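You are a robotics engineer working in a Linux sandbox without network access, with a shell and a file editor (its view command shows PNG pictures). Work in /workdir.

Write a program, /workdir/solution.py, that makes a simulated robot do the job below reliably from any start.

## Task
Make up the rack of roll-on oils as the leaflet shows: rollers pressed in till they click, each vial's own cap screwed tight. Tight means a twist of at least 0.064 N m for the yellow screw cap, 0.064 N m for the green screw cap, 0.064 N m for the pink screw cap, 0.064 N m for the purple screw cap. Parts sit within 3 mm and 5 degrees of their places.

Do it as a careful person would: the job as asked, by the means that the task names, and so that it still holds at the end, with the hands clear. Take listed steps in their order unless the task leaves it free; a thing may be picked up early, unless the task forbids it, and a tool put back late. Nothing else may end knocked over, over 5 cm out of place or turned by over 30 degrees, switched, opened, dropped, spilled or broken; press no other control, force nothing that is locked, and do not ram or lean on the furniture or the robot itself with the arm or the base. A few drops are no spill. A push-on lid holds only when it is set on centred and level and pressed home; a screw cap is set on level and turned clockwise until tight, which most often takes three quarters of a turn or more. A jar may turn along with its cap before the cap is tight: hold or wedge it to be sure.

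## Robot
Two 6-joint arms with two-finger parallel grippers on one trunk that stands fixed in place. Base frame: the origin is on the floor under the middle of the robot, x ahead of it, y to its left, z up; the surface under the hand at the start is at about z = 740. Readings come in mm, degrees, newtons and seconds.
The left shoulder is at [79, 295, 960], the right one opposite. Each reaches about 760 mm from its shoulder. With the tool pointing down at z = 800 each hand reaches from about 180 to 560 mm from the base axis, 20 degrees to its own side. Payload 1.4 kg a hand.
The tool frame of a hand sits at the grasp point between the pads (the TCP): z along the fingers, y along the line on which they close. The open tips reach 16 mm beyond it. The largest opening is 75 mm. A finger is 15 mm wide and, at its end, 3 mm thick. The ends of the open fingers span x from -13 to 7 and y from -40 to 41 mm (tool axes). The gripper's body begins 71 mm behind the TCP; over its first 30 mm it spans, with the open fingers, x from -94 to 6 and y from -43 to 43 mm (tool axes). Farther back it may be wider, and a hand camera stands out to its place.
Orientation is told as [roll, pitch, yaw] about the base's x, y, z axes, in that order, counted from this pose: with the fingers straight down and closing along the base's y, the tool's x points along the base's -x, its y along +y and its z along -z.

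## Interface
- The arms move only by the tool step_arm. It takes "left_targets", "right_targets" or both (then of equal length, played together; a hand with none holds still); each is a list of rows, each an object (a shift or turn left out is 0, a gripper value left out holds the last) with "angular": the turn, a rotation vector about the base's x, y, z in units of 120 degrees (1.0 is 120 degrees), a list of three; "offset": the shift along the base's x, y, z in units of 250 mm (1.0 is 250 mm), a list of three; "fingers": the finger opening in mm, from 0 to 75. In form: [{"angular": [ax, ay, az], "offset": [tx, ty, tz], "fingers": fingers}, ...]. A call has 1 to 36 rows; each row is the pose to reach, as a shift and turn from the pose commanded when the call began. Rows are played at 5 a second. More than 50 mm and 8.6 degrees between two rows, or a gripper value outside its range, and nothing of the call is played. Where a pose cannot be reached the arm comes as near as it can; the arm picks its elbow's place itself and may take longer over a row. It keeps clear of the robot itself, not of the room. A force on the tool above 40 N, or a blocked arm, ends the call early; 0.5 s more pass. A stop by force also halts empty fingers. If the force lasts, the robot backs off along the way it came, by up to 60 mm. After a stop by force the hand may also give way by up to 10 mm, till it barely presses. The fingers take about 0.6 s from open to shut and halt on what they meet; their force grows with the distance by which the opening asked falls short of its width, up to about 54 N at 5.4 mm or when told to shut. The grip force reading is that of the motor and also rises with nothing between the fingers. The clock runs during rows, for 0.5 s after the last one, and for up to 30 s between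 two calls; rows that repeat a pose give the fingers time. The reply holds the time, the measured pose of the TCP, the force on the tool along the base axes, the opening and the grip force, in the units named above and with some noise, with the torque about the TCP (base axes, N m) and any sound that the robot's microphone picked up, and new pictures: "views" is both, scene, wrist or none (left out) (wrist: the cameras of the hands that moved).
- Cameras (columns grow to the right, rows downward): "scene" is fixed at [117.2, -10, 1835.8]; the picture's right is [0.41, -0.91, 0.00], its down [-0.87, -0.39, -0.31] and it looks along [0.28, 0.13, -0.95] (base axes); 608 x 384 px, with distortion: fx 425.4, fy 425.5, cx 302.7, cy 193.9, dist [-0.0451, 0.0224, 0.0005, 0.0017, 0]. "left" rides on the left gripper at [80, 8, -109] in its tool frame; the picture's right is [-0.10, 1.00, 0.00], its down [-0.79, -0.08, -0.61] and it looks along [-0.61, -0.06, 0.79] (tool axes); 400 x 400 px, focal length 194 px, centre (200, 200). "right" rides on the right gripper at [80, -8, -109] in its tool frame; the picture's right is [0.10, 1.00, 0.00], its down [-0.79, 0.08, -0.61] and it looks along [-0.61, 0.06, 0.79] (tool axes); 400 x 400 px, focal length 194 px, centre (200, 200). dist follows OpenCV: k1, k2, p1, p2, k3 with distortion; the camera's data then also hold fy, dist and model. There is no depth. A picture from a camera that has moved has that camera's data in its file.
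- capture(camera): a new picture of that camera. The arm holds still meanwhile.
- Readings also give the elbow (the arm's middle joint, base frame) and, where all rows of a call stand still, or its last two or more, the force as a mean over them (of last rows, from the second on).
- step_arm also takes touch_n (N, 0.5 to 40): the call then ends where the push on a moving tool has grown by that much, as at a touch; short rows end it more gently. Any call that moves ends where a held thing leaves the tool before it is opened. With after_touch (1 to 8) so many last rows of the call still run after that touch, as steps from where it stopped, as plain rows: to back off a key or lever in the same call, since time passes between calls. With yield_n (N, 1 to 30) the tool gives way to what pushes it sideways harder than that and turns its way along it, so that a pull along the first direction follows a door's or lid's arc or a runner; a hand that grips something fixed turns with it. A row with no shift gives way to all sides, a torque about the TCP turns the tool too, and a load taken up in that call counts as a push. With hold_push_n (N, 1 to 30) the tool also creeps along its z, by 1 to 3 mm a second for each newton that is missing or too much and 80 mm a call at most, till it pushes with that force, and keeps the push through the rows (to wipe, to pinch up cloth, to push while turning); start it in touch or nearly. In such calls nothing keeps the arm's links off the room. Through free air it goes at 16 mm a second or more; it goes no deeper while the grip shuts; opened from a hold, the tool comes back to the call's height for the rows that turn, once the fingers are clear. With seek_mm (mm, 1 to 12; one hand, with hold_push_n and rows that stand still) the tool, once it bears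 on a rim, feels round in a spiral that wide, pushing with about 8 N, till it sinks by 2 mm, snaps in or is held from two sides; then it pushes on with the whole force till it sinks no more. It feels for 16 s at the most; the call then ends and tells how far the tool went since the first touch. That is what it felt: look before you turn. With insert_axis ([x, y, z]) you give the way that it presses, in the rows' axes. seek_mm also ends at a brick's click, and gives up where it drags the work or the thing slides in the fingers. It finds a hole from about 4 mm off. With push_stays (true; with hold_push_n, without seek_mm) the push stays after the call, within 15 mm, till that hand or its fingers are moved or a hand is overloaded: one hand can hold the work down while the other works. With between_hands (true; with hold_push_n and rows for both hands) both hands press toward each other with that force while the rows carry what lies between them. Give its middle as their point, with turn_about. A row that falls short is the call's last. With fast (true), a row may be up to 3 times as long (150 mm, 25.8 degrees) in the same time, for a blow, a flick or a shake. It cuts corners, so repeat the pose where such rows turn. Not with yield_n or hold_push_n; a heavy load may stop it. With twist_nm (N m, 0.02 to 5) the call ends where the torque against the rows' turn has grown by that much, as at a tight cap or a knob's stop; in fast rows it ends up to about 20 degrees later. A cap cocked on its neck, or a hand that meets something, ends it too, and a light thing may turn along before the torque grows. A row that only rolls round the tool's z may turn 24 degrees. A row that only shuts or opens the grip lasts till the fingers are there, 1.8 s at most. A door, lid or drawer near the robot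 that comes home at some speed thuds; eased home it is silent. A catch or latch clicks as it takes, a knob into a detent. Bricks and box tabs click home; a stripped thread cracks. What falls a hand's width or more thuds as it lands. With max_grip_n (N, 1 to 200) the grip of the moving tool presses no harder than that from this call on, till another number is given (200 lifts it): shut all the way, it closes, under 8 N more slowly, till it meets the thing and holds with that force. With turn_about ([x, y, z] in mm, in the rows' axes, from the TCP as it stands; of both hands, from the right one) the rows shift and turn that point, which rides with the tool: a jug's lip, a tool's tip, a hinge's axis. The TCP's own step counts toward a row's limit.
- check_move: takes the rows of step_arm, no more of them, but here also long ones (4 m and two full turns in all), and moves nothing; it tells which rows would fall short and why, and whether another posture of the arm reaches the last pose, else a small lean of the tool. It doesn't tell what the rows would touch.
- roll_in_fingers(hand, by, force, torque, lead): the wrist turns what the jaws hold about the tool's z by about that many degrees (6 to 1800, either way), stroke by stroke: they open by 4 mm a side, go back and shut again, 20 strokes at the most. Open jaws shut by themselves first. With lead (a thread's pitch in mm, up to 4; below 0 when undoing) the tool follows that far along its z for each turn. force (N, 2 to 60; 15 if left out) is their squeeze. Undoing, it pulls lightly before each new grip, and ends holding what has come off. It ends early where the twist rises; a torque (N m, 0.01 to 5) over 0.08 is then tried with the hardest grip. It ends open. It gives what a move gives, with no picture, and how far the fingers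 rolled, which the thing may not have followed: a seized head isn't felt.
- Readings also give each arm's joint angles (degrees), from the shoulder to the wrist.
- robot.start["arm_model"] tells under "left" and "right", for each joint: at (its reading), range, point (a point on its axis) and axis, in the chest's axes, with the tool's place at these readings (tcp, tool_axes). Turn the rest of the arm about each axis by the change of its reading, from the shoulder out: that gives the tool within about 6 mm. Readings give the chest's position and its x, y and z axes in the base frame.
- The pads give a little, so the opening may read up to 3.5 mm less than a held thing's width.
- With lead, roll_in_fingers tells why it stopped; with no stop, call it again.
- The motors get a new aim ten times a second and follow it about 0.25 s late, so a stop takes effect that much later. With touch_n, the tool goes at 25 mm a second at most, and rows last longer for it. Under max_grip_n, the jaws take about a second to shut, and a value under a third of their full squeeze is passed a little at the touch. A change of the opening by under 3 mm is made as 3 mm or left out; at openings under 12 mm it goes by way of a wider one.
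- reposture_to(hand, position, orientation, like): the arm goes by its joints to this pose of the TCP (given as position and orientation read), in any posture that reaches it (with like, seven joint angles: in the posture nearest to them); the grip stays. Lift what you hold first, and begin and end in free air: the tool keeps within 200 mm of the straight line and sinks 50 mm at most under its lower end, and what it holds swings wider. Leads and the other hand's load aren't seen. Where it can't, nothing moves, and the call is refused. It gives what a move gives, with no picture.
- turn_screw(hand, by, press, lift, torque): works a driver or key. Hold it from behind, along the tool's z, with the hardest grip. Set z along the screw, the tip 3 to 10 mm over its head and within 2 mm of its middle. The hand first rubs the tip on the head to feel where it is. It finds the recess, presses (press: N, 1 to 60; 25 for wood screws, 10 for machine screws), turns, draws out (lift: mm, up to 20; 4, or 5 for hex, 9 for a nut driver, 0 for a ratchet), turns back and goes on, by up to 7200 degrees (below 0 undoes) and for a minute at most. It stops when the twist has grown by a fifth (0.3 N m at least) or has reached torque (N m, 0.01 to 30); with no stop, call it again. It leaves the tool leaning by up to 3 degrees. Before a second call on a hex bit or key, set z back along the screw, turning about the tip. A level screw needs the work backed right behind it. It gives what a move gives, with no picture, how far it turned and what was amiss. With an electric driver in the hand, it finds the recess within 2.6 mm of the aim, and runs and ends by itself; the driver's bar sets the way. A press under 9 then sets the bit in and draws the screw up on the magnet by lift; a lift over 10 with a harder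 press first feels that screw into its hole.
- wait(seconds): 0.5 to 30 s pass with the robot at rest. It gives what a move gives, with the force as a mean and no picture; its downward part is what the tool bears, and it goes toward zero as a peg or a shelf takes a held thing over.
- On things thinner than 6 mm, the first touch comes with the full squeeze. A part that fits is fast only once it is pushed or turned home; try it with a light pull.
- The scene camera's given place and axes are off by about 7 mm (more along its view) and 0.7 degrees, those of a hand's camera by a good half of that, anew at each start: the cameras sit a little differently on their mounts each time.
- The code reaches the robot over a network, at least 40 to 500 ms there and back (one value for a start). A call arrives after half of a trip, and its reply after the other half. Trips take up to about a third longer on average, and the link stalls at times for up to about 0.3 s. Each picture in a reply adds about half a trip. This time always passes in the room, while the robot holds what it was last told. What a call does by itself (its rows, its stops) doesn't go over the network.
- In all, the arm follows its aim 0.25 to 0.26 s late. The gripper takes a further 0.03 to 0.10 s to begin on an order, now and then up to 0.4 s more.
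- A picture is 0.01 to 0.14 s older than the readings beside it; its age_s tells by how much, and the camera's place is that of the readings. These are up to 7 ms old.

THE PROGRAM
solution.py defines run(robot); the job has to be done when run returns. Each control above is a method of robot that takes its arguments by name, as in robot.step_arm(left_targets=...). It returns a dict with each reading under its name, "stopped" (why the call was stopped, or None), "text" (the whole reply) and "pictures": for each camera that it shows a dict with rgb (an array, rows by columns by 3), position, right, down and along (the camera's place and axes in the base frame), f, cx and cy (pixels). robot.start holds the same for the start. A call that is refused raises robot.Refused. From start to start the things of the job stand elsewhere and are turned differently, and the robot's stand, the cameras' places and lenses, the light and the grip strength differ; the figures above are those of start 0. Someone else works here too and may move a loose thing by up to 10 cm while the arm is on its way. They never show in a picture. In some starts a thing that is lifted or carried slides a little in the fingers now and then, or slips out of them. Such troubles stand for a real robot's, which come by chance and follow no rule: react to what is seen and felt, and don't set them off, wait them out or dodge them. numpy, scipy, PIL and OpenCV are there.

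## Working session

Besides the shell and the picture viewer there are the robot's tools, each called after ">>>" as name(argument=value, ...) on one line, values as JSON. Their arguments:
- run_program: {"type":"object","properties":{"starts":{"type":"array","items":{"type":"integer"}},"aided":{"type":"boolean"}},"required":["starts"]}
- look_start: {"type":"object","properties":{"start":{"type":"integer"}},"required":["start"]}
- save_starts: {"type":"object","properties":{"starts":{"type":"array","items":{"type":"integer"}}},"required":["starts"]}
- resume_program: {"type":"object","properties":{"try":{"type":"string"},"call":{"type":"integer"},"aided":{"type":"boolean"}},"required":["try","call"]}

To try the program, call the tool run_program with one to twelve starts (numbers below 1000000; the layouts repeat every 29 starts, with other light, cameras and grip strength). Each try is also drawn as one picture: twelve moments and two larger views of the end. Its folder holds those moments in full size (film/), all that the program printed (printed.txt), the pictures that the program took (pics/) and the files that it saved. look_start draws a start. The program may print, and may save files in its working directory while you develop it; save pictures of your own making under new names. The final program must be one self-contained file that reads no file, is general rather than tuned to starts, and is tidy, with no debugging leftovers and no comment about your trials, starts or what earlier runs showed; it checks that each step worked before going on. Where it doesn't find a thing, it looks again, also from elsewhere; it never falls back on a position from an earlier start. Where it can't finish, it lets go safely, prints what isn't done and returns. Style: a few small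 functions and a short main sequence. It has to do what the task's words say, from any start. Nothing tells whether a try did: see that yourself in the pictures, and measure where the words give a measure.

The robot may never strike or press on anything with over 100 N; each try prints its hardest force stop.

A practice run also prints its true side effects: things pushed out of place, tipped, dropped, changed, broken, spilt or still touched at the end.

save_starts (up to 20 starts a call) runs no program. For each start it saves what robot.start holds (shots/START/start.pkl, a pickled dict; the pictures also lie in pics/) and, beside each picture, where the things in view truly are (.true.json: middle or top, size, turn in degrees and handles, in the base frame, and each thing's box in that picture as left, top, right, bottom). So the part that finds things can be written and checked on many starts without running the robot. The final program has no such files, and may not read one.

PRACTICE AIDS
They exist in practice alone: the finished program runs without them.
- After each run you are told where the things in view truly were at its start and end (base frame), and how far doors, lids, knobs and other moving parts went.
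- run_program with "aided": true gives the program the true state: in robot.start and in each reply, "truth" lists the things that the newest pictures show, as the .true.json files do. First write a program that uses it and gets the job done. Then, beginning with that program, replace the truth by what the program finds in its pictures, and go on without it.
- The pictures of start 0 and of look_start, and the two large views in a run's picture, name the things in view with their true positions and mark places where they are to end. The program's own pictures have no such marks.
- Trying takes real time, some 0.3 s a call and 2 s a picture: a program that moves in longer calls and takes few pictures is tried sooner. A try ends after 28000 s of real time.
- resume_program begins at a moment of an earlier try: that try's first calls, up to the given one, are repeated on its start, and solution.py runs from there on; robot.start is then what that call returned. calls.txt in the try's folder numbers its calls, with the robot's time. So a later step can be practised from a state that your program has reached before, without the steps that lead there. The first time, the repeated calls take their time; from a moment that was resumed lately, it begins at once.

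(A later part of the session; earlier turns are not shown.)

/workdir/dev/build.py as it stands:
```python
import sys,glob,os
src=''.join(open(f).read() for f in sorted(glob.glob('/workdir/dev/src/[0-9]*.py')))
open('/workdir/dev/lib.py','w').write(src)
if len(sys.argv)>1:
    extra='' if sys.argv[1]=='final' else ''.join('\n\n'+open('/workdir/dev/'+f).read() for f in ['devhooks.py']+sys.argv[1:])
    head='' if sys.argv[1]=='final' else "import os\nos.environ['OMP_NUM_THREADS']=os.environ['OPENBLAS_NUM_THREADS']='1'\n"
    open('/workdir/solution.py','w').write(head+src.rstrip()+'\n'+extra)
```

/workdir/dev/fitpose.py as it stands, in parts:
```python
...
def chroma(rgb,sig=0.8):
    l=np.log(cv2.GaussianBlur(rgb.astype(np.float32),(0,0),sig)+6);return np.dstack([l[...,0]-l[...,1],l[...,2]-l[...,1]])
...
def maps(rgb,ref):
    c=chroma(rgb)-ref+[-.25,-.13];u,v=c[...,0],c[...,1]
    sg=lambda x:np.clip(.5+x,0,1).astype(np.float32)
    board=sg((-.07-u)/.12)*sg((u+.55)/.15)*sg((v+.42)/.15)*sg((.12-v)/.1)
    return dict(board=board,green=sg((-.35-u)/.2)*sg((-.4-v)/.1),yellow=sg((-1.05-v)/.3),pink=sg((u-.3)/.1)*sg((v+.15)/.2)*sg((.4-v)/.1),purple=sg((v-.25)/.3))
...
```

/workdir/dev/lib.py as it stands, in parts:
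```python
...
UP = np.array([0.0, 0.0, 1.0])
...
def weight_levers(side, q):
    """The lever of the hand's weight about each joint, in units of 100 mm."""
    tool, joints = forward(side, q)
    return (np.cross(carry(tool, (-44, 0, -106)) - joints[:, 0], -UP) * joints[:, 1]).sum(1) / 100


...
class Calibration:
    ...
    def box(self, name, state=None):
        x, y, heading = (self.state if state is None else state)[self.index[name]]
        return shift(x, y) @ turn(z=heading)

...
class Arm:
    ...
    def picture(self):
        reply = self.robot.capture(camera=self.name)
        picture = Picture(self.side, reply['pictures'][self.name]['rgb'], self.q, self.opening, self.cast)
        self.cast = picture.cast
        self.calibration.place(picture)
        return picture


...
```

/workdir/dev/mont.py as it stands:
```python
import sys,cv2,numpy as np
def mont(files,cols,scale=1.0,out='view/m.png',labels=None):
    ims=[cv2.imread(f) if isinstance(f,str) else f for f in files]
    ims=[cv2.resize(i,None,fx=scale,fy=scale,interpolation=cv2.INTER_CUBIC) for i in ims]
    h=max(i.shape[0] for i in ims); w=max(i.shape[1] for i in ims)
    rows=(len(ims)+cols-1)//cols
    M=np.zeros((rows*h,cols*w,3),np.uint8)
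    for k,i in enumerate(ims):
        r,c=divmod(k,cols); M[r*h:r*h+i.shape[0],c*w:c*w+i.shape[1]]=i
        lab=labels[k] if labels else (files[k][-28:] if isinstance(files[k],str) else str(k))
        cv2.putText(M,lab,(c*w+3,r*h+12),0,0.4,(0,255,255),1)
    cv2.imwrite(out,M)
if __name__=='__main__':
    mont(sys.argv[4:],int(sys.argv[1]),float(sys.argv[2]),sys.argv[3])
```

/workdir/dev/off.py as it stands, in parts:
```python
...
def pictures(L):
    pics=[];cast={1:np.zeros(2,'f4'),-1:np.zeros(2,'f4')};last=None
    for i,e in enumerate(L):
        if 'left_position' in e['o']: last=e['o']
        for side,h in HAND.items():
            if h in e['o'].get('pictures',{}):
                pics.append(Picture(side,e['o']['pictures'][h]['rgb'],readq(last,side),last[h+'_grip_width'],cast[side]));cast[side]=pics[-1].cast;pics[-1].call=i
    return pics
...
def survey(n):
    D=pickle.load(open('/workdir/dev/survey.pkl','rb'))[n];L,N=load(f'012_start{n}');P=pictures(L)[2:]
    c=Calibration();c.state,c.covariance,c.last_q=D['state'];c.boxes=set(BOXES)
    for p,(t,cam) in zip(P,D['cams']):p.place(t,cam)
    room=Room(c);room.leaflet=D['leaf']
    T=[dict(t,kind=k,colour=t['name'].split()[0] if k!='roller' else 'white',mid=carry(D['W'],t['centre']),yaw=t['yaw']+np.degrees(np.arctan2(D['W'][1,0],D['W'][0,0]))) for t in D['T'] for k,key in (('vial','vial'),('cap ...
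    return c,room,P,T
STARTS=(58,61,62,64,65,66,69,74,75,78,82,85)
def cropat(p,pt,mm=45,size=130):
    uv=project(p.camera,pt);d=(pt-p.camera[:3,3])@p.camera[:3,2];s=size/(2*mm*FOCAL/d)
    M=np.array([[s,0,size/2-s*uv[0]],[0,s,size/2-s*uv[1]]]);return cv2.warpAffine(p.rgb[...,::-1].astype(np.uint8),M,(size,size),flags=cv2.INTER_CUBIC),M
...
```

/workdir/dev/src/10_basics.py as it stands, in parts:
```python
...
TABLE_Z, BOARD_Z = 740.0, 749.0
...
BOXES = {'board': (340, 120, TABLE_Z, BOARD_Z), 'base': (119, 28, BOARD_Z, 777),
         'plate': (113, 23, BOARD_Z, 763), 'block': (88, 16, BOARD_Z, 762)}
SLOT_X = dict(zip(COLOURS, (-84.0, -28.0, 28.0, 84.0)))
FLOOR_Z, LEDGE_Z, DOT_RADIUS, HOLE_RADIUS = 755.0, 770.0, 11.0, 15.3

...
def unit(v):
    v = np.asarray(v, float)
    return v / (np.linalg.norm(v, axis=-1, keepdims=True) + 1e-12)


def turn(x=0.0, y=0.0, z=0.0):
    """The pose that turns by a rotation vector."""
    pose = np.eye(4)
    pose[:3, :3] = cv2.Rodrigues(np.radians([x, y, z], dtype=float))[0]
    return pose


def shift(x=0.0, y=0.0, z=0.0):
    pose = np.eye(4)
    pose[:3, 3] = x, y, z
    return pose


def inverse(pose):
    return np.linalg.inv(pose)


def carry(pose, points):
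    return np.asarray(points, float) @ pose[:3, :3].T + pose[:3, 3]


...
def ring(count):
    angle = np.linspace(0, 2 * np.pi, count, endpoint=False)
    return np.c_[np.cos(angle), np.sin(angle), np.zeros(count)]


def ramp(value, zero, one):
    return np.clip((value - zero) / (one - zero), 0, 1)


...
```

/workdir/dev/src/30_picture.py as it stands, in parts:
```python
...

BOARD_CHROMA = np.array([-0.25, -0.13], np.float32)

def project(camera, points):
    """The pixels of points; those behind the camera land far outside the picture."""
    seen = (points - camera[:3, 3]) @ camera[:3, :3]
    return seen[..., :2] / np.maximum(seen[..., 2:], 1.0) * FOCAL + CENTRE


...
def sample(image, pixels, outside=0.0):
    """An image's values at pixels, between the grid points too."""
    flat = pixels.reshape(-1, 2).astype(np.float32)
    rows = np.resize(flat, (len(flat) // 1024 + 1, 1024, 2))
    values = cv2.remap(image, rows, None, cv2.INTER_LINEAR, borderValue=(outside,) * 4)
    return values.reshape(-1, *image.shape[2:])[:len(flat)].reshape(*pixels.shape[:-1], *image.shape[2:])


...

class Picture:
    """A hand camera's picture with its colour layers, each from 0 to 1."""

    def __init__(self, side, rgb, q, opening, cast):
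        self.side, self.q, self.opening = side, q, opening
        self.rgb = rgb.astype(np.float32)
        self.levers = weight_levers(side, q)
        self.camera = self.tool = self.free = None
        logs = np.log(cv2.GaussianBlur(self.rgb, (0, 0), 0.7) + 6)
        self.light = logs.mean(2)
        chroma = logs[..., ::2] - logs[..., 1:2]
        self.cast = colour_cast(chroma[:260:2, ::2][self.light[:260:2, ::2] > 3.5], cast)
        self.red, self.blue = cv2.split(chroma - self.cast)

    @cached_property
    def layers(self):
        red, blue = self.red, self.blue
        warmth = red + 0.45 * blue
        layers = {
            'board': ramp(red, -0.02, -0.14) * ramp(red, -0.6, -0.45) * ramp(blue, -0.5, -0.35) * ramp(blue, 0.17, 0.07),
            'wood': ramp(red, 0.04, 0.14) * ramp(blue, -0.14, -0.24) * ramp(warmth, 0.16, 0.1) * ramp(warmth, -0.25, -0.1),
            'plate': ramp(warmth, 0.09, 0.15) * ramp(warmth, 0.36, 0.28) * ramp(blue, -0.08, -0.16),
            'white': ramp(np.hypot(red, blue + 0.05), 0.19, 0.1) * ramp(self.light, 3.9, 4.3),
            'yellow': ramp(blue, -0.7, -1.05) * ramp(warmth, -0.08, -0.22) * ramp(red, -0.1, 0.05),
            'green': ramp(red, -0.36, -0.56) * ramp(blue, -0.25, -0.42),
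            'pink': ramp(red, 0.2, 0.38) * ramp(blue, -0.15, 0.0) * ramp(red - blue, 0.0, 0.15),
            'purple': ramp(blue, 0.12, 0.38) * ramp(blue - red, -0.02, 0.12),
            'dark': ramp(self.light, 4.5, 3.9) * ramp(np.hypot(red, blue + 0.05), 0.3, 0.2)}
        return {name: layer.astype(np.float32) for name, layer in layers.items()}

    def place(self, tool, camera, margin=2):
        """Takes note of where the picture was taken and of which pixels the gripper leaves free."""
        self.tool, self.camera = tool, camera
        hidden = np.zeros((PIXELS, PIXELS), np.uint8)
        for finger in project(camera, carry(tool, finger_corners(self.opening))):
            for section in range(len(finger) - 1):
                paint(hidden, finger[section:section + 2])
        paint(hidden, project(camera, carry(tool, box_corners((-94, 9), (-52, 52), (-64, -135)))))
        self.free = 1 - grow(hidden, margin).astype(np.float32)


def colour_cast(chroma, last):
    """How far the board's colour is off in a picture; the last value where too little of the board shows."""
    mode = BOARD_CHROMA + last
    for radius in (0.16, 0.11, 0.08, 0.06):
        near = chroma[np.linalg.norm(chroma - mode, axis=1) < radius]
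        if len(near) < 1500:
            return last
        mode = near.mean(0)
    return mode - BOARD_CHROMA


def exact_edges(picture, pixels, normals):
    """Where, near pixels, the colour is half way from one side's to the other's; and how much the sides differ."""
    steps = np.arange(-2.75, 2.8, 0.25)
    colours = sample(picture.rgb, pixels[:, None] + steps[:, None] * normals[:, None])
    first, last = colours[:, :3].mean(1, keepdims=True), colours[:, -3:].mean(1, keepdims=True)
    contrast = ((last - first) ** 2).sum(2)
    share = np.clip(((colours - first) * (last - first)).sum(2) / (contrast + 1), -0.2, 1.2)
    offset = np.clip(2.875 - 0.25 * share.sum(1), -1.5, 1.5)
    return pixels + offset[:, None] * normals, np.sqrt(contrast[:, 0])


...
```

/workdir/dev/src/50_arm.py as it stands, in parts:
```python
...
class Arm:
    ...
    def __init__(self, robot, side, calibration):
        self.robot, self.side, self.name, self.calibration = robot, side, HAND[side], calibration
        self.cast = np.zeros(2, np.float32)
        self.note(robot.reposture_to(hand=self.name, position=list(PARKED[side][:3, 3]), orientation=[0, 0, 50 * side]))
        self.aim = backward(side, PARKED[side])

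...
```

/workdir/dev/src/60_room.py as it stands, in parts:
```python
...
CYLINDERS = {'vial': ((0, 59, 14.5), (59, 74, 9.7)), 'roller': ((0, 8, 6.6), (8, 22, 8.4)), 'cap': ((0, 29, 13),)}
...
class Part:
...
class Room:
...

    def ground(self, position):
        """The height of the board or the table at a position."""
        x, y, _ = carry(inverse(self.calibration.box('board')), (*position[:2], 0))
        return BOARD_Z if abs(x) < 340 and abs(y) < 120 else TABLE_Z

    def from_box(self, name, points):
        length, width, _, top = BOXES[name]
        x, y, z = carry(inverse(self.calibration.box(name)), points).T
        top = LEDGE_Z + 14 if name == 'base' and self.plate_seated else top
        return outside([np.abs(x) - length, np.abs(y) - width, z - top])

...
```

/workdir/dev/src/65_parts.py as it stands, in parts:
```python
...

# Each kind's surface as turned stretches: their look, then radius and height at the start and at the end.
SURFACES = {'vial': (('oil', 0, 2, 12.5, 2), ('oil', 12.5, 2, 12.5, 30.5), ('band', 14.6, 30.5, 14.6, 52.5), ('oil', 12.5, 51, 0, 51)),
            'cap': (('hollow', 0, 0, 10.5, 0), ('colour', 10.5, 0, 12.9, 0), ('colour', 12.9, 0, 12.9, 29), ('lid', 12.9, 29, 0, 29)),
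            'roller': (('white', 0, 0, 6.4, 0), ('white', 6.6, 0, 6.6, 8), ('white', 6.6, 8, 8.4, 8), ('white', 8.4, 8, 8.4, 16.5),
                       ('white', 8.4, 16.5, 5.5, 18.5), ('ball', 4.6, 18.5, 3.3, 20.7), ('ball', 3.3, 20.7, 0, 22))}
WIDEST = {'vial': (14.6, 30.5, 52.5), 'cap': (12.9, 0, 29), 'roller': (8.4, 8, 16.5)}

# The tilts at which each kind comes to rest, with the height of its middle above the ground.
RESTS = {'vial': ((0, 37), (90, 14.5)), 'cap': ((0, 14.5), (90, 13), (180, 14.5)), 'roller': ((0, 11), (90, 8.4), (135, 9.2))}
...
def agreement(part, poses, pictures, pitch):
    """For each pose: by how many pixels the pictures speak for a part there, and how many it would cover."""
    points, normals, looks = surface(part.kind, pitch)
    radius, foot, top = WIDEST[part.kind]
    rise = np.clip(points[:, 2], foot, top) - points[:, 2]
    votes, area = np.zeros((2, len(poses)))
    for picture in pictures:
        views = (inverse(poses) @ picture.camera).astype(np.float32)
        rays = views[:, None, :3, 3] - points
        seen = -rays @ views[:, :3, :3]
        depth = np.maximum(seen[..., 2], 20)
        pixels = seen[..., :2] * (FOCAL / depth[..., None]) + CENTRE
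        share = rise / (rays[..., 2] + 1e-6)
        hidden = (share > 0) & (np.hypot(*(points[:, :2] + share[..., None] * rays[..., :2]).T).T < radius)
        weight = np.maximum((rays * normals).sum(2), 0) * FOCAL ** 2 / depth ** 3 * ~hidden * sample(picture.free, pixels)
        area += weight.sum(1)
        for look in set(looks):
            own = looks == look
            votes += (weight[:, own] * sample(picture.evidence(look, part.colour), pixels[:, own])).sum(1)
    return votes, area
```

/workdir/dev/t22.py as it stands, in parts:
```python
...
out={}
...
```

```bash
cd /workdir/dev; python3 - <<'E'
s=open('src/30_picture.py').read()
a=s.index('class Picture:');b=s.index('    def place(self')
s=s[:a]+'''class Picture:
    """A hand camera's picture with its colour layers, each from 0 to 1."""

    def __init__(self, side, rgb, q, opening, cast):
        self.side, self.q, self.opening = side, q, opening
        self.rgb = rgb.astype(np.float32)
        self.levers = weight_levers(side, q)
        self.camera = self.tool = self.free = None
        self.cast = colour_cast(self.rgb, cast)
        self.red, self.blue, self.light = chroma(self.rgb, self.cast)
        self.maps = {}

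    @cached_property
    def layers(self):
        red, blue = self.red, self.blue
        warmth, tint = red + 0.45 * blue, np.hypot(red + 0.03, blue + 0.08)
        layers = {
            'board': ramp(red, -0.02, -0.14) * ramp(red, -0.6, -0.45) * ramp(blue, -0.5, -0.35) * ramp(blue, 0.17, 0.07),
            'wood': ramp(red, 0.02, 0.1) * ramp(blue, -0.14, -0.24) * ramp(warmth, 0.16, 0.1) * ramp(warmth, -0.25, -0.1),
            'plate': ramp(warmth, 0.07, 0.13) * ramp(warmth, 0.36, 0.28) * ramp(blue, -0.08, -0.16),
            'white': ramp(tint, 0.17, 0.08) * ramp(self.light, 3.8, 4.2),
            'oil': ramp(warmth, -0.04, -0.09) * ramp(blue, -0.18, -0.28) * ramp(red, -0.2, -0.1) * ramp(blue, -1.0, -0.75),
            'yellow': ramp(blue, -0.6, -0.95) * ramp(warmth, -0.08, -0.2) * ramp(red, -0.15, 0.0),
            'green': ramp(red + blue, -0.55, -0.9) * ramp(red, -0.05, -0.25),
            'pink': ramp(red + blue, 0.1, 0.38) * ramp(red - blue, 0.0, 0.15),
            'purple': ramp(blue, 0.02, 0.3) * ramp(blue - red, -0.1, 0.05),
            'dark': ramp(self.light, 4.5, 3.9) * ramp(tint, 0.3, 0.2)}
        return {name: layer.astype(np.float32) for name, layer in layers.items()}

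    def evidence(self, look, colour):
        """How much each pixel speaks for a look of a part with this colour: about 1 for it and -1 against it."""
        if (look, colour) not in self.maps:
            layers, own = self.layers, self.layers[colour]
            brightest = cv2.dilate(self.light * (own > 0.5), np.ones((11, 11)))
            shade = ramp(brightest - self.light, 0.25, 0.9)
            shaded = shade * np.maximum(own, layers['dark'])
            share = {'colour': own, 'oil': layers['oil'], 'band': np.maximum(own, 0.8 * layers['white']),
                     'lid': own * (1.1 - 0.4 * shade), 'hollow': 0.7 * own * (1 - shade) + 1.2 * shaded,
                     'white': own, 'ball': 0.65 * own * (1 - shade) + 1.3 * shaded}[look]
            self.maps[look, colour] = (2 * share - 1).astype(np.float32)
        return self.maps[look, colour]

'''+s[b:]
a=s.index('def colour_cast');b=s.index('def exact_edges')
s=s[:a]+'''def chroma(rgb, cast):
    """The logarithms of red over green, of blue over green and of the brightness, with the camera's cast taken out."""
    logs = np.log(cv2.GaussianBlur(rgb, (0, 0), 0.7) * np.exp([-cast[0], 0, -cast[1]], dtype=np.float32) + 6)
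    return logs[..., 0] - logs[..., 1], logs[..., 2] - logs[..., 1], logs.mean(2)


def colour_cast(rgb, last):
    """The camera's colour cast: roughly from the grey gripper, then from the board if enough of it shows."""
    gripper = rgb[310:395, 160:240].mean((0, 1)) + 0.1
    cast = rough = np.log(gripper[::2] / gripper[1]) - GRIPPER_CHROMA
    for radius in (0.11, 0.08, 0.06, 0.06):
        red, blue, light = chroma(rgb[:260:2, ::2], cast)
        off = np.dstack([red, blue])[light > 3.5] - BOARD_CHROMA
        near = off[np.linalg.norm(off, axis=1) < radius]
        if len(near) < 800:
            return rough if last is None else last
        cast = cast + near.mean(0)
    return cast


'''+s[b:]
s=s.replace("BOARD_CHROMA = np.array([-0.25, -0.13], np.float32)","BOARD_CHROMA, GRIPPER_CHROMA = (-0.25, -0.13), (-0.045, -0.07)")
open('src/30_picture.py','w').write(s)
s=open('src/50_arm.py').read().replace("self.cast = np.zeros(2, np.float32)","self.cast = None");open('src/50_arm.py','w').write(s)
s=open('off.py').read().replace("cast={1:np.zeros(2,'f4'),-1:np.zeros(2,'f4')}","cast={1:None,-1:None}");open('off.py','w').write(s)
E
cat >> src/65_parts.py <<'E'


def resting(room, kind, rest, places):
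    """The poses of a part at rest, with its middle and heading at places."""
    (tilt, height), poses = rest, np.zeros((len(places), 4, 4))
    cos, sin = np.cos(np.radians(places[:, 2])), np.sin(np.radians(places[:, 2]))
    poses[:, 0, 0], poses[:, 0, 1], poses[:, 1, 0], poses[:, 1, 1], poses[:, 2, 2], poses[:, 3, 3] = cos, -sin, sin, cos, 1, 1
    poses[:, :2, 3], poses[:, 2, 3] = places[:, :2], room.ground(places) + height
    return poses @ turn(y=tilt) @ shift(z=-CYLINDERS[kind][-1][1] / 2)


def combinations(*values):
    return np.stack(np.meshgrid(*values, indexing='ij'), -1).reshape(-1, len(values)).astype(float)


def climb(score, start, steps, rounds):
    """Seeks the highest score near start, with ever shorter steps."""
    best, moves = np.array(start, float), combinations(*[(0, -step, step) if step else (0,) for step in steps])
    for _ in range(4 * rounds):
        k = np.argmax(score(best + moves))
        best += moves[k]
        if k == 0:
            moves, rounds = moves / 2, rounds - 1
        if rounds == 0:
            break
    return best


def best_views(pictures, point, count):
    """The pictures that show a point largest."""
    shown = [p for p in pictures if sample(p.free, project(p.camera, point + 12 * ring(6))).mean() > 0.6]
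    return sorted(shown, key=lambda p: np.linalg.norm(p.camera[:3, 3] - point))[:count]


def fit_at_rest(room, part, spot, pictures, reach=8):
    """The pose at rest near a spot that the pictures speak for most, with the votes for it and the area in view."""
    pitch = WIDEST[part.kind][0] / 8
    pictures, found = best_views(pictures, np.r_[spot[:2], 765], 5), []
    for rest in RESTS[part.kind]:
        def score(places, coarse=1):
            return agreement(part, resting(room, part.kind, rest, places), pictures, coarse * pitch)[0]

        turns = rest[0] % 180 > 0
        places = combinations(*[(-reach, 0, reach)] * 2, range(0, 360 if turns else 1, 20)) + (*spot[:2], 0)
        if part.kind == 'vial' and turns:
            places[:, :2] -= 4.5 * np.c_[np.cos(np.radians(places[:, 2])), np.sin(np.radians(places[:, 2]))]
        rough = climb(lambda places: score(places, 2.5), places[np.argmax(score(places, 2.5))], (4, 4, 10 * turns), 2)
        for flip in (0, 180)[:1 + turns]:
            place = climb(score, rough + (0, 0, flip), (1.6, 1.6, 8 * turns), 4)
            pose = resting(room, part.kind, rest, place[None])
            found.append((*np.ravel(agreement(part, pose, pictures, pitch)), pose[0]))
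    return sorted(found, key=lambda each: -each[0])
E
python3 - <<'E'
s=open('/workdir/dev/src/60_room.py').read()
a=s.index('    def ground(');b=s.index('    def from_box')
s=s[:a]+'''    def ground(self, places):
        """The height of what parts rest on at places: the table, the board or the holes of the block."""
        heights = np.full(len(places), TABLE_Z)
        for name, height, inset in (('board', BOARD_Z, 0), ('block', BLOCK_FLOOR_Z, 8)):
            local = carry(inverse(self.calibration.box(name)), places * (1, 1, 0))
            heights[(np.abs(local[:, :2]) + inset < BOXES[name][:2]).all(1)] = height
        return heights

'''+s[b:]
open('/workdir/dev/src/60_room.py','w').write(s)
s=open('/workdir/dev/src/10_basics.py').read().replace("FLOOR_Z, LEDGE_Z, DOT_RADIUS, HOLE_RADIUS = 755.0, 770.0, 11.0, 15.3","FLOOR_Z, LEDGE_Z, BLOCK_FLOOR_Z, DOT_RADIUS, HOLE_RADIUS = 755.0, 771.0, 754.0, 11.0, 15.3");open('/workdir/dev/src/10_basics.py','w').write(s)
E
cat > t26.py <<'E'
from off import *
E={};t0=time.time()
for n in STARTS:
    c,room,P,T=survey(n)
    for t in T:
        part=Part(t['kind'],t['colour']);F=fit_at_rest(room,part,t['mid']+np.random.randn(3)*3,P);v,a,part.pose=F[0];ax=part.pose[:3,2];tilt=np.degrees(np.arccos(ax[2]));h=np.degrees(np.arctan2(ax[1],ax[0]))
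        d=part.middle-t['mid'];E.setdefault((t['kind'],t['tilt']>20),[]).append(np.r_[d,v/a,(v-F[1][0])/a,(h-t['yaw'])%180-90 if t['tilt']>20 else 0])
        if abs(tilt-t['tilt'])>6 or np.abs(d).max()>2.5 or (v-F[1][0])/a<.03 or v/a<.35: print(n,t['name'],t['centre'],t['tilt'],'->',round(tilt),d.round(1),'q',round(v/a,2),'a',round(a),'margin',round((v-F[1][0])/a,2),'2nd',round(np.degrees(np.arccos(F[1][2][2,2]))))
for k,e in E.items(): e=np.array(e);print(k,len(e),'med',np.median(e,0),'mad',1.5*np.median(abs(e-np.median(e,0)),0))
print(time.time()-t0)
E
python3 build.py; python3 t22.py | cut -c1-110; python3 t26.py
```

```text
58 L0 | base 2.48 [ 0.1  0.3 -0. ] | plate 0.64 [ 0.4  0.  -0.1] | block 1.37 [ 0.3 -0.4  0. ] | leaf [689.  7
61 L3 | base 2.54 [-0.2 -0.2  0.4] | plate 0.70 [ 0.  -0.1  0. ] | block 1.36 [ 0.5 -0.6 -0.2] | leaf [701. 14
62 L4 | base 2.33 [-0.2  0.2 -0. ] | plate 0.66 [ 0.2  0.8 -0.2] | block 1.35 [ 0.4  0.1 -0.1] | leaf [668. 26
64 L6 | base 2.20 [-0.7 -0.4  0. ] | plate 0.71 [ 0.2 -0.  -0.1] | block 1.36 [ 0.2 -0.6  0. ] | leaf [ 680. -
65 L7 | base 2.60 [0.  0.6 0.1] | plate 0.71 [ 1.2  1.2 -0.2] | block 1.36 [ 0.6 -0.1 -0.1] | leaf [720.  11.]
66 L8 | base 2.60 [-0.   0.2  0.1] | plate 0.73 [0.7 0.3 0.1] | block 1.38 [ 0.5 -1.3 -0. ] | leaf [685. 111.]
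69 L11 | base 2.41 [-0.4 -0.   0.1] | plate 0.65 [0.1 0.1 0.1] | block 1.32 [ 0.4 -0.9 -0.1] | leaf [708.  56.
74 L16 | base 2.55 [-0.1 -0.3  0.1] | plate 0.63 [0.3 0.  0.4] | block 1.35 [ 0.2 -0.6 -0. ] | leaf [693. 100.
75 L17 | base 2.33 [0.1 0.1 0.3] | plate 0.71 [ 1.5  0.2 -0.7] | block 1.30 [ 0.5 -0.9 -0. ] | leaf [755.  71.
78 L20 | base 2.47 [-0.4 -0.1  0.1] | plate 0.68 [ 0.2 -0.3 -0.5] | block 1.30 [-1.6 -2.  -0.1] | leaf [706.  
82 L24 | base 2.54 [ 0.2 -0.2  0.1] | plate 0.66 [ 0.7  0.  -0.2] | block 1.28 [ 0.8  0.7 -0.1] | leaf [732. 1
85 L27 | base 2.52 [-0.1 -0.1  0.1] | plate 0.66 [ 1.4  0.  -0.4] | block 1.35 [ 0.5 -0.6 -0.1] | leaf [743.  
58 pink oil vial [560.0, 422.0, 786.0] 0 -> 0 [ 0.7 -0.1  0. ] q 0.27 a 1135 margin 0.79 2nd 90
58 roller insert [614.0, 27.0, 760.0] 0 -> 135 [ 1.1  0.4 -1.8] q 0.82 a 681 margin 0.02 2nd 135
58 roller insert [621.0, 168.0, 760.0] 0 -> 135 [ 1.4 -0.1 -1.8] q 0.75 a 416 margin 0.03 2nd 135
58 roller insert [614.0, -113.0, 760.0] 0 -> 135 [ 2.2  0.1 -1.8] q 0.84 a 787 margin 0.03 2nd 90
58 roller insert [656.0, -164.0, 748.0] 90 -> 90 [ 0.5 -0.4  0.4] q 0.71 a 684 margin 0.03 2nd 135
61 pink oil vial [604.0, 452.0, 786.0] 0 -> 0 [-0.1  0.7  0. ] q 0.3 a 1672 margin 0.55 2nd 90
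61 roller insert [668.0, -8.0, 748.0] 90 -> 135 [1.1 0.4 1.2] q 0.76 a 733 margin 0.02 2nd 135
61 roller insert [602.0, 203.0, 760.0] 0 -> 135 [-0.5  1.3 -1.8] q 0.78 a 623 margin 0.0 2nd 90
61 roller insert [488.0, -128.0, 760.0] 0 -> 135 [-0.2 -0.9 -1.8] q 0.85 a 898 margin 0.0 2nd 135
61 roller insert [634.0, -97.0, 751.0] 0 -> 135 [ 1.7  1.6 -1.8] q 0.73 a 789 margin 0.02 2nd 135
62 yellow screw cap [521.0, -192.0, 753.0] 89 -> 90 [-0.3  0.1  0. ] q 0.68 a 1969 margin 0.01 2nd 90
62 roller insert [606.0, -18.0, 760.0] 0 -> 135 [ 0.4  0.6 -1.8] q 0.83 a 968 margin 0.01 2nd 135
62 roller insert [461.0, -43.0, 760.0] 0 -> 135 [ 0.2  1.  -1.8] q 0.82 a 940 margin 0.0 2nd 135
64 roller insert [599.0, -128.0, 760.0] 0 -> 135 [ 1.1 -0.1 -1.8] q 0.82 a 682 margin 0.02 2nd 135
64 roller insert [602.0, 81.0, 760.0] 0 -> 135 [-0.6  0.1 -1.8] q 0.81 a 685 margin 0.02 2nd 135
64 roller insert [475.0, -262.0, 760.0] 0 -> 135 [ 0.7  0.4 -1.8] q 0.82 a 1116 margin 0.06 2nd 135
64 pink screw cap [651.0, -292.0, 753.0] 89 -> 90 [0.4 0.1 0. ] q 0.94 a 2046 margin 0.02 2nd 0
64 roller insert [400.0, -201.0, 760.0] 0 -> 135 [-2.  -1.7 -1.8] q 0.8 a 559 margin 0.05 2nd 135
65 pink oil vial [678.0, 384.0, 786.0] 0 -> 0 [0.5 0.3 0. ] q 0.33 a 1268 margin 0.51 2nd 90
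65 roller insert [664.0, 11.0, 760.0] 0 -> 135 [ 0.2  0.9 -1.8] q 0.84 a 890 margin 0.02 2nd 90
65 roller insert [692.0, 125.0, 748.0] 90 -> 135 [-2.7 -1.1  1.2] q 0.77 a 624 margin 0.01 2nd 90
65 roller insert [545.0, -92.0, 760.0] 0 -> 135 [ 1.1 -0.  -1.8] q 0.81 a 865 margin 0.01 2nd 135
65 roller insert [487.0, -69.0, 760.0] 0 -> 135 [-0.1  0.1 -1.8] q 0.76 a 999 margin 0.01 2nd 135
66 roller insert [610.0, 42.0, 760.0] 0 -> 135 [-0.5 -0.8 -1.8] q 0.77 a 691 margin 0.02 2nd 135
66 roller insert [397.0, -89.0, 760.0] 0 -> 135 [-0.2  0.  -1.8] q 0.82 a 658 margin 0.01 2nd 135
66 roller insert [470.0, -203.0, 760.0] 0 -> 135 [ 1.5 -0.2 -1.8] q 0.83 a 970 margin 0.02 2nd 135
69 purple oil vial [387.0, 297.0, 786.0] 0 -> 0 [-1.5  0.3  0. ] q 0.1 a 1615 margin 0.46 2nd 90
69 roller insert [609.0, 55.0, 760.0] 0 -> 135 [ 1.3  0.1 -1.8] q 0.9 a 670 margin 0.03 2nd 135
69 roller insert [534.0, -88.0, 760.0] 0 -> 135 [ 0.  -0.6 -1.8] q 0.86 a 905 margin 0.01 2nd 135
69 roller insert [555.0, -201.0, 760.0] 0 -> 135 [-0.6  0.1 -1.8] q 0.84 a 770 margin 0.02 2nd 90
69 roller insert [507.0, -224.0, 748.0] 90 -> 135 [-1.1  2.9  1.2] q 0.85 a 942 margin 0.0 2nd 135
74 roller insert [595.0, -23.0, 760.0] 0 -> 135 [ 0.2 -0.1 -1.8] q 0.81 a 897 margin 0.0 2nd 135
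74 roller insert [514.0, -162.0, 760.0] 0 -> 135 [-0.8  0.3 -1.8] q 0.75 a 755 margin 0.01 2nd 135
74 roller insert [517.0, -263.0, 760.0] 0 -> 135 [ 1.   1.2 -1.8] q 0.82 a 892 margin 0.01 2nd 90
75 roller insert [582.0, -52.0, 760.0] 0 -> 135 [ 0.3  0.  -1.8] q 0.82 a 898 margin 0.02 2nd 90
75 roller insert [516.0, -194.0, 760.0] 0 -> 135 [-0.9  0.5 -1.8] q 0.8 a 759 margin 0.0 2nd 90
75 roller insert [580.0, -115.0, 760.0] 0 -> 90 [ 1.3 -0.7 -2.6] q 0.85 a 628 margin 0.01 2nd 135
78 pink oil vial [560.0, 410.0, 786.0] 0 -> 0 [ 2.  -1.1 -0. ] q 0.28 a 1918 margin 0.47 2nd 90
78 roller insert [632.0, -17.0, 752.0] 4 -> 135 [-0.4  0.5 -2.8] q 0.78 a 732 margin 0.03 2nd 135
78 yellow screw cap [645.0, -262.0, 753.0] 89 -> 90 [-2.4 -1.4 -0. ] q 0.77 a 2086 margin 0.02 2nd 90
78 roller insert [556.0, -74.0, 765.0] 0 -> 135 [ 1.5 -0.7 -1.8] q 0.46 a 933 margin 0.08 2nd 135
78 roller insert [339.0, -58.0, 748.0] 90 -> 135 [-4.   2.3  1.2] q 0.68 a 735 margin 0.01 2nd 135
78 roller insert [594.0, -219.0, 757.0] 90 -> 135 [-4.7 -0.8  1.2] q 0.96 a 975 margin 0.0 2nd 90
78 purple screw cap [430.0, -300.0, 754.0] 0 -> 0 [-2.9 -0.1  0.5] q 0.79 a 1876 margin 0.3 2nd 90
82 pink oil vial [716.0, 268.0, 772.0] 55 -> 90 [  7.9  -2.1 -17.5] q 0.44 a 2922 margin 0.55 2nd 90
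82 purple oil vial [438.0, 265.0, 786.0] 0 -> 0 [ 0.2 -0.4  0. ] q 0.15 a 2122 margin 0.53 2nd 90
82 roller insert [647.0, -144.0, 760.0] 0 -> 135 [ 1.6 -0.3 -1.8] q 0.85 a 699 margin 0.0 2nd 135
82 roller insert [645.0, -186.0, 760.0] 0 -> 135 [ 0.2 -0.  -1.8] q 0.84 a 724 margin 0.02 2nd 135
82 roller insert [525.0, -273.0, 760.0] 0 -> 135 [-0.4  0.3 -1.8] q 0.88 a 993 margin 0.0 2nd 135
82 roller insert [556.0, -343.0, 748.0] 90 -> 135 [ 1.6 -0.7  1.2] q 0.8 a 731 margin 0.02 2nd 135
85 roller insert [698.0, -39.0, 751.0] 0 -> 135 [ 2.9  1.  -1.8] q 0.68 a 704 margin 0.07 2nd 90
85 roller insert [655.0, 51.0, 760.0] 0 -> 135 [ 0.  -0.1 -1.8] q 0.83 a 821 margin 0.03 2nd 135
85 roller insert [424.0, -120.0, 748.0] 90 -> 135 [-0.3 -0.1  1.2] q 0.8 a 534 margin 0.02 2nd 90
85 roller insert [507.0, -350.0, 748.0] 90 -> 135 [-0.7  1.1  1.2] q 0.75 a 864 margin 0.04 2nd 90
('vial', False) 35 med [0.06 0.06 0.   0.54 0.74 0.  ] mad [0.67 0.6  0.   0.18 0.19 0.  ]
('vial', True) 13 med [-0.72  0.23  0.5   0.66  0.69  0.06] mad [1.52 1.   0.   0.14 0.07 0.53]
('roller', False) 34 med [ 0.21  0.07 -1.8   0.82  0.02  0.  ] mad [1.2  0.5  0.   0.04 0.01 0.  ]
('cap', True) 9 med [-0.13  0.55  0.    0.82  0.04  0.36] mad [1.12 0.67 0.   0.06 0.03 1.42]
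('cap', False) 39 med [-0.06  0.19  0.5   1.02  0.25  0.  ] mad [0.43 0.38 0.   0.09 0.05 0.  ]
('roller', True) 14 med [-0.3  -0.01  1.2   0.78  0.03  0.91] mad [ 1.17  1.11  0.    0.1   0.02 25.98]
85.45124959945679
```

```bash
cd /workdir/dev; python3 - <<'E'
s=open('src/30_picture.py').read()
a=s.index('    def evidence');b=s.index('    def place(self')
s=s[:a]+s[b:]
s=s.replace("        self.maps = {}\n","")
open('src/30_picture.py','w').write(s)
s=open('src/65_parts.py').read()
a=s.index("# Each kind's surface");b=s.index('WIDEST =')
s=s[:a]+'''# Each kind's surface as turned stretches: their look, then radius and height at the start and at the end.
SURFACES = {'vial': (('oil', 0, 2, 12.5, 2), ('oil', 12.5, 2, 12.5, 30.5), ('band', 14.6, 30.5, 14.6, 52.5), ('oil', 12.5, 51, 0, 51)),
            'cap': (('dim', 0, 0, 10.5, 0), ('plain', 10.5, 0, 12.9, 0), ('plain', 12.9, 0, 12.9, 29), ('plain', 12.9, 29, 0, 29)),
            'roller': (('plain', 0, 0, 6.4, 0), ('plain', 6.6, 0, 6.6, 8), ('plain', 6.6, 8, 8.4, 8), ('plain', 8.4, 8, 8.4, 16.5),
                       ('plain', 8.4, 16.5, 5, 18.5), ('dim', 4.6, 18.5, 3.3, 20.7), ('dim', 3.3, 20.7, 0, 22))}
'''+s[b:]
a=s.index("        area += weight.sum(1)");b=s.index('def resting')
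s=s[:a]+'''        own, layers = picture.layers[part.colour], picture.layers
        shares = {'plain': own, 'dim': np.maximum(own, 0.8 * layers['dark']), 'oil': layers['oil'], 'band': np.maximum(own, 0.8 * layers['white'])}
        shown = np.zeros_like(weight)
        for look in set(looks):
            shown[:, looks == look] = sample(shares[look], pixels[:, looks == look])
        area += weight.sum(1)
        votes += (weight * (2 * shown - 1)).sum(1)
        if part.kind != 'vial':
            lit = np.where(looks == 'dim', -0.8, poses[:, 2, :3] @ unit(normals).T)
            votes += SHADING * (weight * shown).sum(1) * correlation(lit, sample(picture.light, pixels), weight * shown)
    return votes, area


def correlation(first, second, weights):
    weights = weights / (weights.sum(1, keepdims=True) + 1e-6)
    first, second = (each - (weights * each).sum(1, keepdims=True) for each in (first, second))
    return (weights * first * second).sum(1) / np.sqrt(((weights * first ** 2).sum(1) + 0.02) * ((weights * second ** 2).sum(1) + 0.005))


'''+s[b:]
s=s.replace("# The tilts at which","SHADING = 0.5\n\n# The tilts at which")
open('src/65_parts.py','w').write(s)
E
sed -i 's/for t in T:/for t in [t for t in T if t["kind"] in sys.argv[1:]]:/' t26.py; python3 build.py; python3 t26.py roller cap
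```

```text
58 green screw cap [349.0, 7.0, 753.0] 89 -> 90 [-0.1  1.3  0. ] q 1.16 a 1988 margin 0.03 2nd 90
58 roller insert [614.0, -113.0, 760.0] 0 -> 90 [ 1.  -1.  -2.6] q 0.96 a 821 margin 0.02 2nd 90
61 roller insert [634.0, -97.0, 751.0] 0 -> 90 [-0.5  2.5 -2.6] q 0.89 a 819 margin 0.02 2nd 90
62 yellow screw cap [521.0, -192.0, 753.0] 89 -> 90 [-0.8  0.1  0. ] q 1.0 a 1932 margin 0.01 2nd 90
62 roller insert [461.0, -43.0, 760.0] 0 -> 90 [ 0.4 -1.5 -2.6] q 1.06 a 914 margin 0.02 2nd 90
64 roller insert [599.0, -128.0, 760.0] 0 -> 0 [-0.  -0.9  0. ] q 1.09 a 616 margin 0.0 2nd 90
64 roller insert [400.0, -201.0, 760.0] 0 -> 90 [ 0.4 -2.2 -2.6] q 0.93 a 507 margin 0.04 2nd 135
65 roller insert [692.0, 125.0, 748.0] 90 -> 90 [-0.3  0.4  0.4] q 1.06 a 607 margin 0.03 2nd 90
66 roller insert [397.0, -89.0, 760.0] 0 -> 90 [ 1.   1.4 -2.6] q 0.95 a 656 margin 0.06 2nd 135
66 roller insert [470.0, -203.0, 760.0] 0 -> 90 [ 2.  -2.  -2.6] q 1.05 a 942 margin 0.05 2nd 0
69 roller insert [534.0, -88.0, 760.0] 0 -> 90 [ 0.1  2.2 -2.6] q 1.02 a 957 margin 0.03 2nd 90
69 roller insert [555.0, -201.0, 760.0] 0 -> 90 [ 1.8 -0.8 -2.6] q 1.08 a 745 margin 0.06 2nd 90
74 roller insert [514.0, -162.0, 760.0] 0 -> 0 [-0.1  0.1  0. ] q 1.1 a 633 margin 0.01 2nd 90
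74 roller insert [517.0, -263.0, 760.0] 0 -> 0 [-0.2  0.5  0. ] q 1.15 a 762 margin 0.02 2nd 90
75 roller insert [516.0, -194.0, 760.0] 0 -> 90 [ 0.6 -1.1 -2.6] q 1.08 a 720 margin 0.1 2nd 135
75 roller insert [580.0, -115.0, 760.0] 0 -> 90 [ 1.  -0.8 -2.6] q 1.05 a 638 margin 0.05 2nd 90
78 roller insert [632.0, -17.0, 752.0] 4 -> 0 [-1.   0.4 -1. ] q 0.99 a 719 margin 0.02 2nd 90
78 yellow screw cap [645.0, -262.0, 753.0] 89 -> 90 [-2.6 -1.2 -0. ] q 1.1 a 2100 margin 0.04 2nd 90
78 roller insert [339.0, -58.0, 748.0] 90 -> 90 [-2.6  1.   0.4] q 0.93 a 728 margin 0.12 2nd 90
78 purple screw cap [430.0, -300.0, 754.0] 0 -> 0 [-2.7  0.3  0.5] q 0.94 a 1875 margin 0.2 2nd 90
82 roller insert [647.0, -144.0, 760.0] 0 -> 90 [ 3.2  0.3 -2.6] q 1.07 a 700 margin 0.01 2nd 135
82 roller insert [645.0, -186.0, 760.0] 0 -> 90 [ 0.  -1.1 -2.6] q 1.1 a 695 margin 0.03 2nd 135
82 roller insert [525.0, -273.0, 760.0] 0 -> 90 [ 2.3  0.4 -2.6] q 1.09 a 953 margin 0.09 2nd 135
85 roller insert [655.0, 51.0, 760.0] 0 -> 135 [ 0.  -0.1 -1.8] q 1.02 a 815 margin 0.02 2nd 0
('roller', False) 34 med [0.07 0.22 0.   1.08 0.05 0.  ] mad [0.54 0.95 0.   0.08 0.04 0.  ]
('cap', True) 9 med [-0.08  0.58  0.    1.12  0.03 -0.63] mad [0.63 0.87 0.   0.06 0.   2.6 ]
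('cap', False) 39 med [-0.33  0.2   0.5   1.23  0.18  0.  ] mad [0.32 0.39 0.   0.14 0.04 0.  ]
('roller', True) 14 med [-0.34  0.21  0.4   1.02  0.09 -0.46] mad [0.76 0.63 0.   0.13 0.04 2.78]
72.20928239822388
```

```bash
cd /workdir/dev; cat >> off.py <<'E'
def outline(im,M,p,kind,pose,col=(255,0,255)):
    for look,r0,z0,r1,z1 in SURFACES[kind]:
        for r,z in ((r0,z0),(r1,z1)):
            if r>0:
                uv=project(p.camera,carry(pose,ring(24)*r+UP*z))@M[:,:2].T+M[:,2];cv2.polylines(im,[np.round(uv*16).astype('i4')],True,col,1,cv2.LINE_AA,4)
    return im
def layerim(p,L,M,size): return cv2.cvtColor(cv2.warpAffine((L*255).clip(0,255).astype('u1'),M,(size,size),flags=cv2.INTER_CUBIC),cv2.COLOR_GRAY2BGR)
E
cat > t27.py <<'E'
from off import *
ims=[]
for n,xy in ((75,(516,-194)),(82,(525,-273)),(66,(397,-89))):
    c,room,P,T=survey(n);t=min(T,key=lambda t:np.hypot(*(np.array(t['centre'][:2])-xy)))
    pose=shift(*t['mid'])@shift(z=-11);V=best_views(P,t['mid'],5)
    for p in V: im,M=cropat(p,t['mid'],22,150);ims.append(im)
    for p in V: im,M=cropat(p,t['mid'],22,150);ims.append(outline(layerim(p,p.layers['white'],M,150),M,p,'roller',pose))
mont(ims,10,1,'../view/m.png')
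E
python3 t27.py
```

```text
(no output)
```

View /workdir/view/m.png

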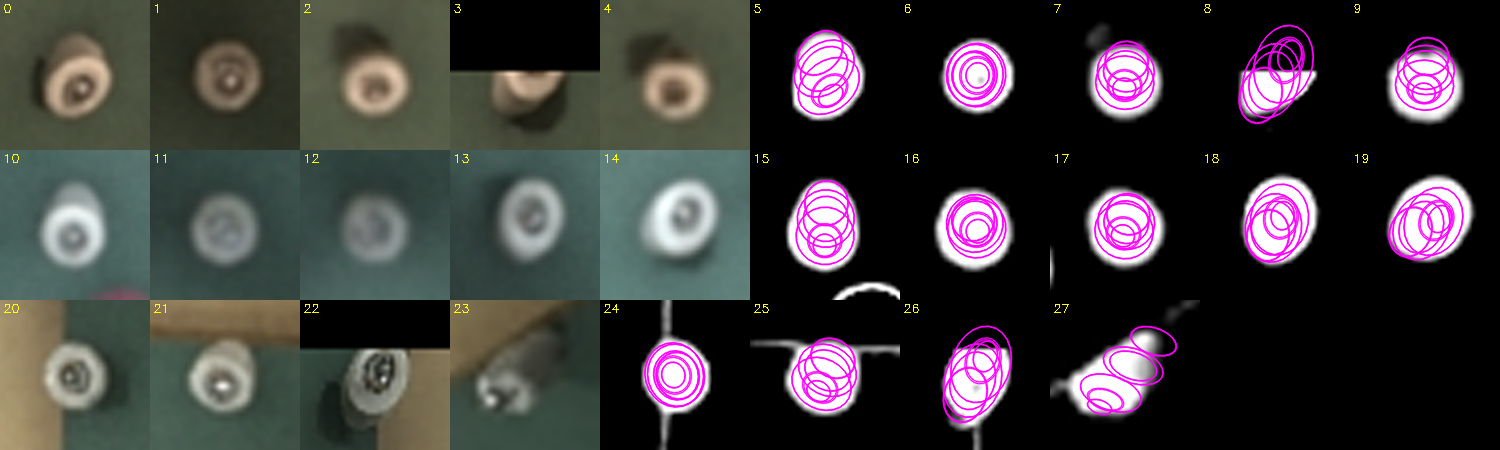

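```bash
cd /workdir/dev; sed -i "s/'white': ramp(tint, 0.17, 0.08)/'white': ramp(tint, 0.14, 0.05)/" src/30_picture.py; sed -i 's/key=lambda each: -each\[0\])/key=lambda each: -each[0] \/ (each[1] + 1) ** NORM)/; s/^SHADING = 0.5/SHADING, NORM = 0.7, 0.7/' src/65_parts.py; python3 build.py
cat > t26.py <<'E'
from off import *
E={};t0=time.time();R=[]
for n in STARTS:
    c,room,P,T=survey(n)
    for t in [t for t in T if t["kind"] in sys.argv[1:]]:
        part=Part(t['kind'],t['colour']);F=fit_at_rest(room,part,t['mid']+np.random.randn(3)*3,P);v,a,part.pose=F[0];ax=part.pose[:3,2];tilt=np.degrees(np.arccos(ax[2]));h=np.degrees(np.arctan2(ax[1],ax[0]))
        S=[x/(y+1)**NORM*a**(NORM-1) for x,y,_ in F];oth=[s for s,f in zip(S,F) if f[2][:3,2]@ax<.9][0]
        d=part.middle-t['mid'];E.setdefault((t['kind'],t['tilt']>20),[]).append(np.r_[d,v/a,S[0]-oth,(h-t['yaw'])%180-90 if t['tilt']>20 else 0])
        if abs(tilt-t['tilt'])>6 or np.abs(d).max()>2.5 or S[0]-oth<.04 or v/a<.35: print(n,t['name'],t['centre'],t['tilt'],'->',round(tilt),d.round(1),'q',round(v/a,2),'a',round(a),'margin',round(S[0]-oth,2))
for k,e in E.items(): e=np.array(e);print(k,len(e),'med',np.median(e,0),'mad',1.5*np.median(abs(e-np.median(e,0)),0))
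print(time.time()-t0)
E
python3 t26.py roller > /tmp/a & python3 t26.py cap; wait; cat /tmp/a
```

```text
58 green screw cap [349.0, 7.0, 753.0] 89 -> 90 [-0.1  1.3  0. ] q 1.29 a 1987 margin 0.03
62 yellow screw cap [521.0, -192.0, 753.0] 89 -> 90 [-0.8  0.2  0. ] q 1.1 a 1972 margin 0.01
78 yellow screw cap [645.0, -262.0, 753.0] 89 -> 90 [-2.6 -1.3 -0. ] q 1.23 a 2100 margin 0.05
78 purple screw cap [430.0, -300.0, 754.0] 0 -> 0 [-2.8  0.1  0.5] q 1.05 a 1875 margin 0.27
('cap', True) 9 med [-0.13  0.6   0.    1.26  0.05 -0.63] mad [0.71 0.97 0.   0.04 0.01 1.7 ]
('cap', False) 39 med [-0.29  0.16  0.5   1.38  0.26  0.  ] mad [0.3  0.46 0.   0.15 0.05 0.  ]
27.792644500732422
58 roller insert [614.0, -113.0, 760.0] 0 -> 0 [0.6 0.9 0. ] q 0.94 a 771 margin 0.02
61 roller insert [634.0, -97.0, 751.0] 0 -> 0 [0.4 1.9 0. ] q 0.85 a 762 margin 0.02
62 roller insert [514.0, 10.0, 758.0] 135 -> 135 [-0.4  0.   0.2] q 1.23 a 807 margin 0.02
62 roller insert [461.0, -43.0, 760.0] 0 -> 90 [ 1.5 -0.5 -2.6] q 1.11 a 903 margin 0.0
64 roller insert [400.0, -201.0, 760.0] 0 -> 90 [ 0.1  0.8 -2.6] q 0.96 a 548 margin 0.11
65 roller insert [692.0, 125.0, 748.0] 90 -> 90 [-0.7  0.8  0.4] q 1.05 a 652 margin 0.0
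69 roller insert [534.0, -88.0, 760.0] 0 -> 90 [ 0.   2.5 -2.6] q 0.99 a 956 margin 0.01
69 roller insert [555.0, -201.0, 760.0] 0 -> 90 [ 1.9 -0.8 -2.6] q 1.08 a 744 margin 0.04
75 roller insert [516.0, -194.0, 760.0] 0 -> 90 [ 1.3 -1.1 -2.6] q 1.04 a 670 margin 0.07
75 roller insert [580.0, -115.0, 760.0] 0 -> 90 [ 1.  -1.1 -2.6] q 1.06 a 630 margin 0.1
78 roller insert [339.0, -58.0, 748.0] 90 -> 90 [-2.6  0.9  0.4] q 0.82 a 729 margin 0.11
78 roller insert [594.0, -219.0, 757.0] 90 -> 90 [-1.7 -0.9  0.4] q 1.36 a 951 margin 0.02
82 roller insert [647.0, -144.0, 760.0] 0 -> 90 [-0.5 -0.9 -2.6] q 1.11 a 669 margin 0.05
82 roller insert [645.0, -186.0, 760.0] 0 -> 90 [-0.6 -0.6 -2.6] q 1.11 a 689 margin 0.09
('roller', False) 34 med [0.03 0.17 0.   1.09 0.11 0.  ] mad [0.46 0.96 0.   0.09 0.09 0.  ]
('roller', True) 14 med [-0.47  0.2   0.4   0.94  0.1  -0.36] mad [0.6  0.79 0.   0.17 0.04 3.2 ]
49.65782690048218
```

```bash
cd /workdir/dev; python3 - <<'E'
s=open('src/65_parts.py').read()
s=s.replace("""            votes += SHADING * (weight * shown).sum(1) * correlation(lit, sample(picture.light, pixels), weight * shown)""","""            core = weight * sample(cv2.erode(cv2.morphologyEx(own, cv2.MORPH_CLOSE, DISC), DISC), pixels) ** 2
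            votes += SHADING * (weight * shown).sum(1) * correlation(lit, sample(picture.light, pixels), core)""")
s=s.replace("SHADING, NORM = 0.7, 0.7","SHADING, NORM = 0.7, 0.7\nDISC = cv2.getStructuringElement(cv2.MORPH_ELLIPSE, (5, 5))")
open('src/65_parts.py','w').write(s)
E
python3 build.py; python3 t26.py roller > /tmp/a & python3 t26.py cap; wait; cat /tmp/a
```

```text
58 green screw cap [349.0, 7.0, 753.0] 89 -> 90 [0.5 1.5 0. ] q 1.26 a 1329 margin 0.03
62 yellow screw cap [521.0, -192.0, 753.0] 89 -> 90 [-0.9  0.4  0. ] q 1.06 a 1975 margin 0.0
64 green screw cap [552.0, -389.0, 753.0] 89 -> 90 [-0.9  0.7  0. ] q 1.11 a 2307 margin 0.04
74 green screw cap [354.0, -127.0, 753.0] 90 -> 90 [-0.2 -0.5  0. ] q 1.15 a 1075 margin 0.01
78 yellow screw cap [645.0, -262.0, 753.0] 89 -> 90 [-2.2 -1.3 -0. ] q 1.18 a 2097 margin 0.04
78 pink screw cap [357.0, -32.0, 753.0] 89 -> 90 [-1.5  0.8 -0. ] q 1.33 a 2154 margin 0.03
78 purple screw cap [430.0, -300.0, 754.0] 0 -> 0 [-2.9  0.2  0.5] q 0.99 a 1875 margin 0.27
('cap', True) 9 med [-0.16  0.7   0.    1.26  0.04  0.41] mad [1.07 0.82 0.   0.11 0.02 1.45]
('cap', False) 39 med [-0.31  0.24  0.5   1.35  0.26  0.  ] mad [0.47 0.45 0.   0.17 0.07 0.  ]
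33.44258189201355
61 roller insert [668.0, -8.0, 748.0] 90 -> 90 [0.9 2.  0.4] q 0.78 a 764 margin 0.0
64 roller insert [400.0, -201.0, 760.0] 0 -> 0 [-0.9 -0.4  0. ] q 0.81 a 451 margin 0.01
65 roller insert [692.0, 125.0, 748.0] 90 -> 90 [-0.3  0.3  0.4] q 0.88 a 605 margin 0.03
78 roller insert [339.0, -58.0, 748.0] 90 -> 90 [-2.9  0.8  0.4] q 0.72 a 730 margin 0.08
78 roller insert [594.0, -219.0, 757.0] 90 -> 90 [-1.7 -0.5  0.4] q 1.25 a 951 margin 0.03
82 roller insert [556.0, -343.0, 748.0] 90 -> 90 [ 0.1 -0.3  0.4] q 0.69 a 754 margin 0.02
85 roller insert [424.0, -120.0, 748.0] 90 -> 90 [-1.4  0.3  0.4] q 0.76 a 539 margin 0.01
85 roller insert [507.0, -350.0, 748.0] 90 -> 90 [-1.   1.3  0.4] q 0.68 a 863 margin 0.04
('roller', False) 34 med [0.06 0.32 0.   1.19 0.39 0.  ] mad [0.39 0.67 0.   0.1  0.11 0.  ]
('roller', True) 14 med [-0.34  0.24  0.4   0.83  0.06 -0.01] mad [0.72 0.81 0.   0.18 0.05 3.48]
56.14286160469055
```

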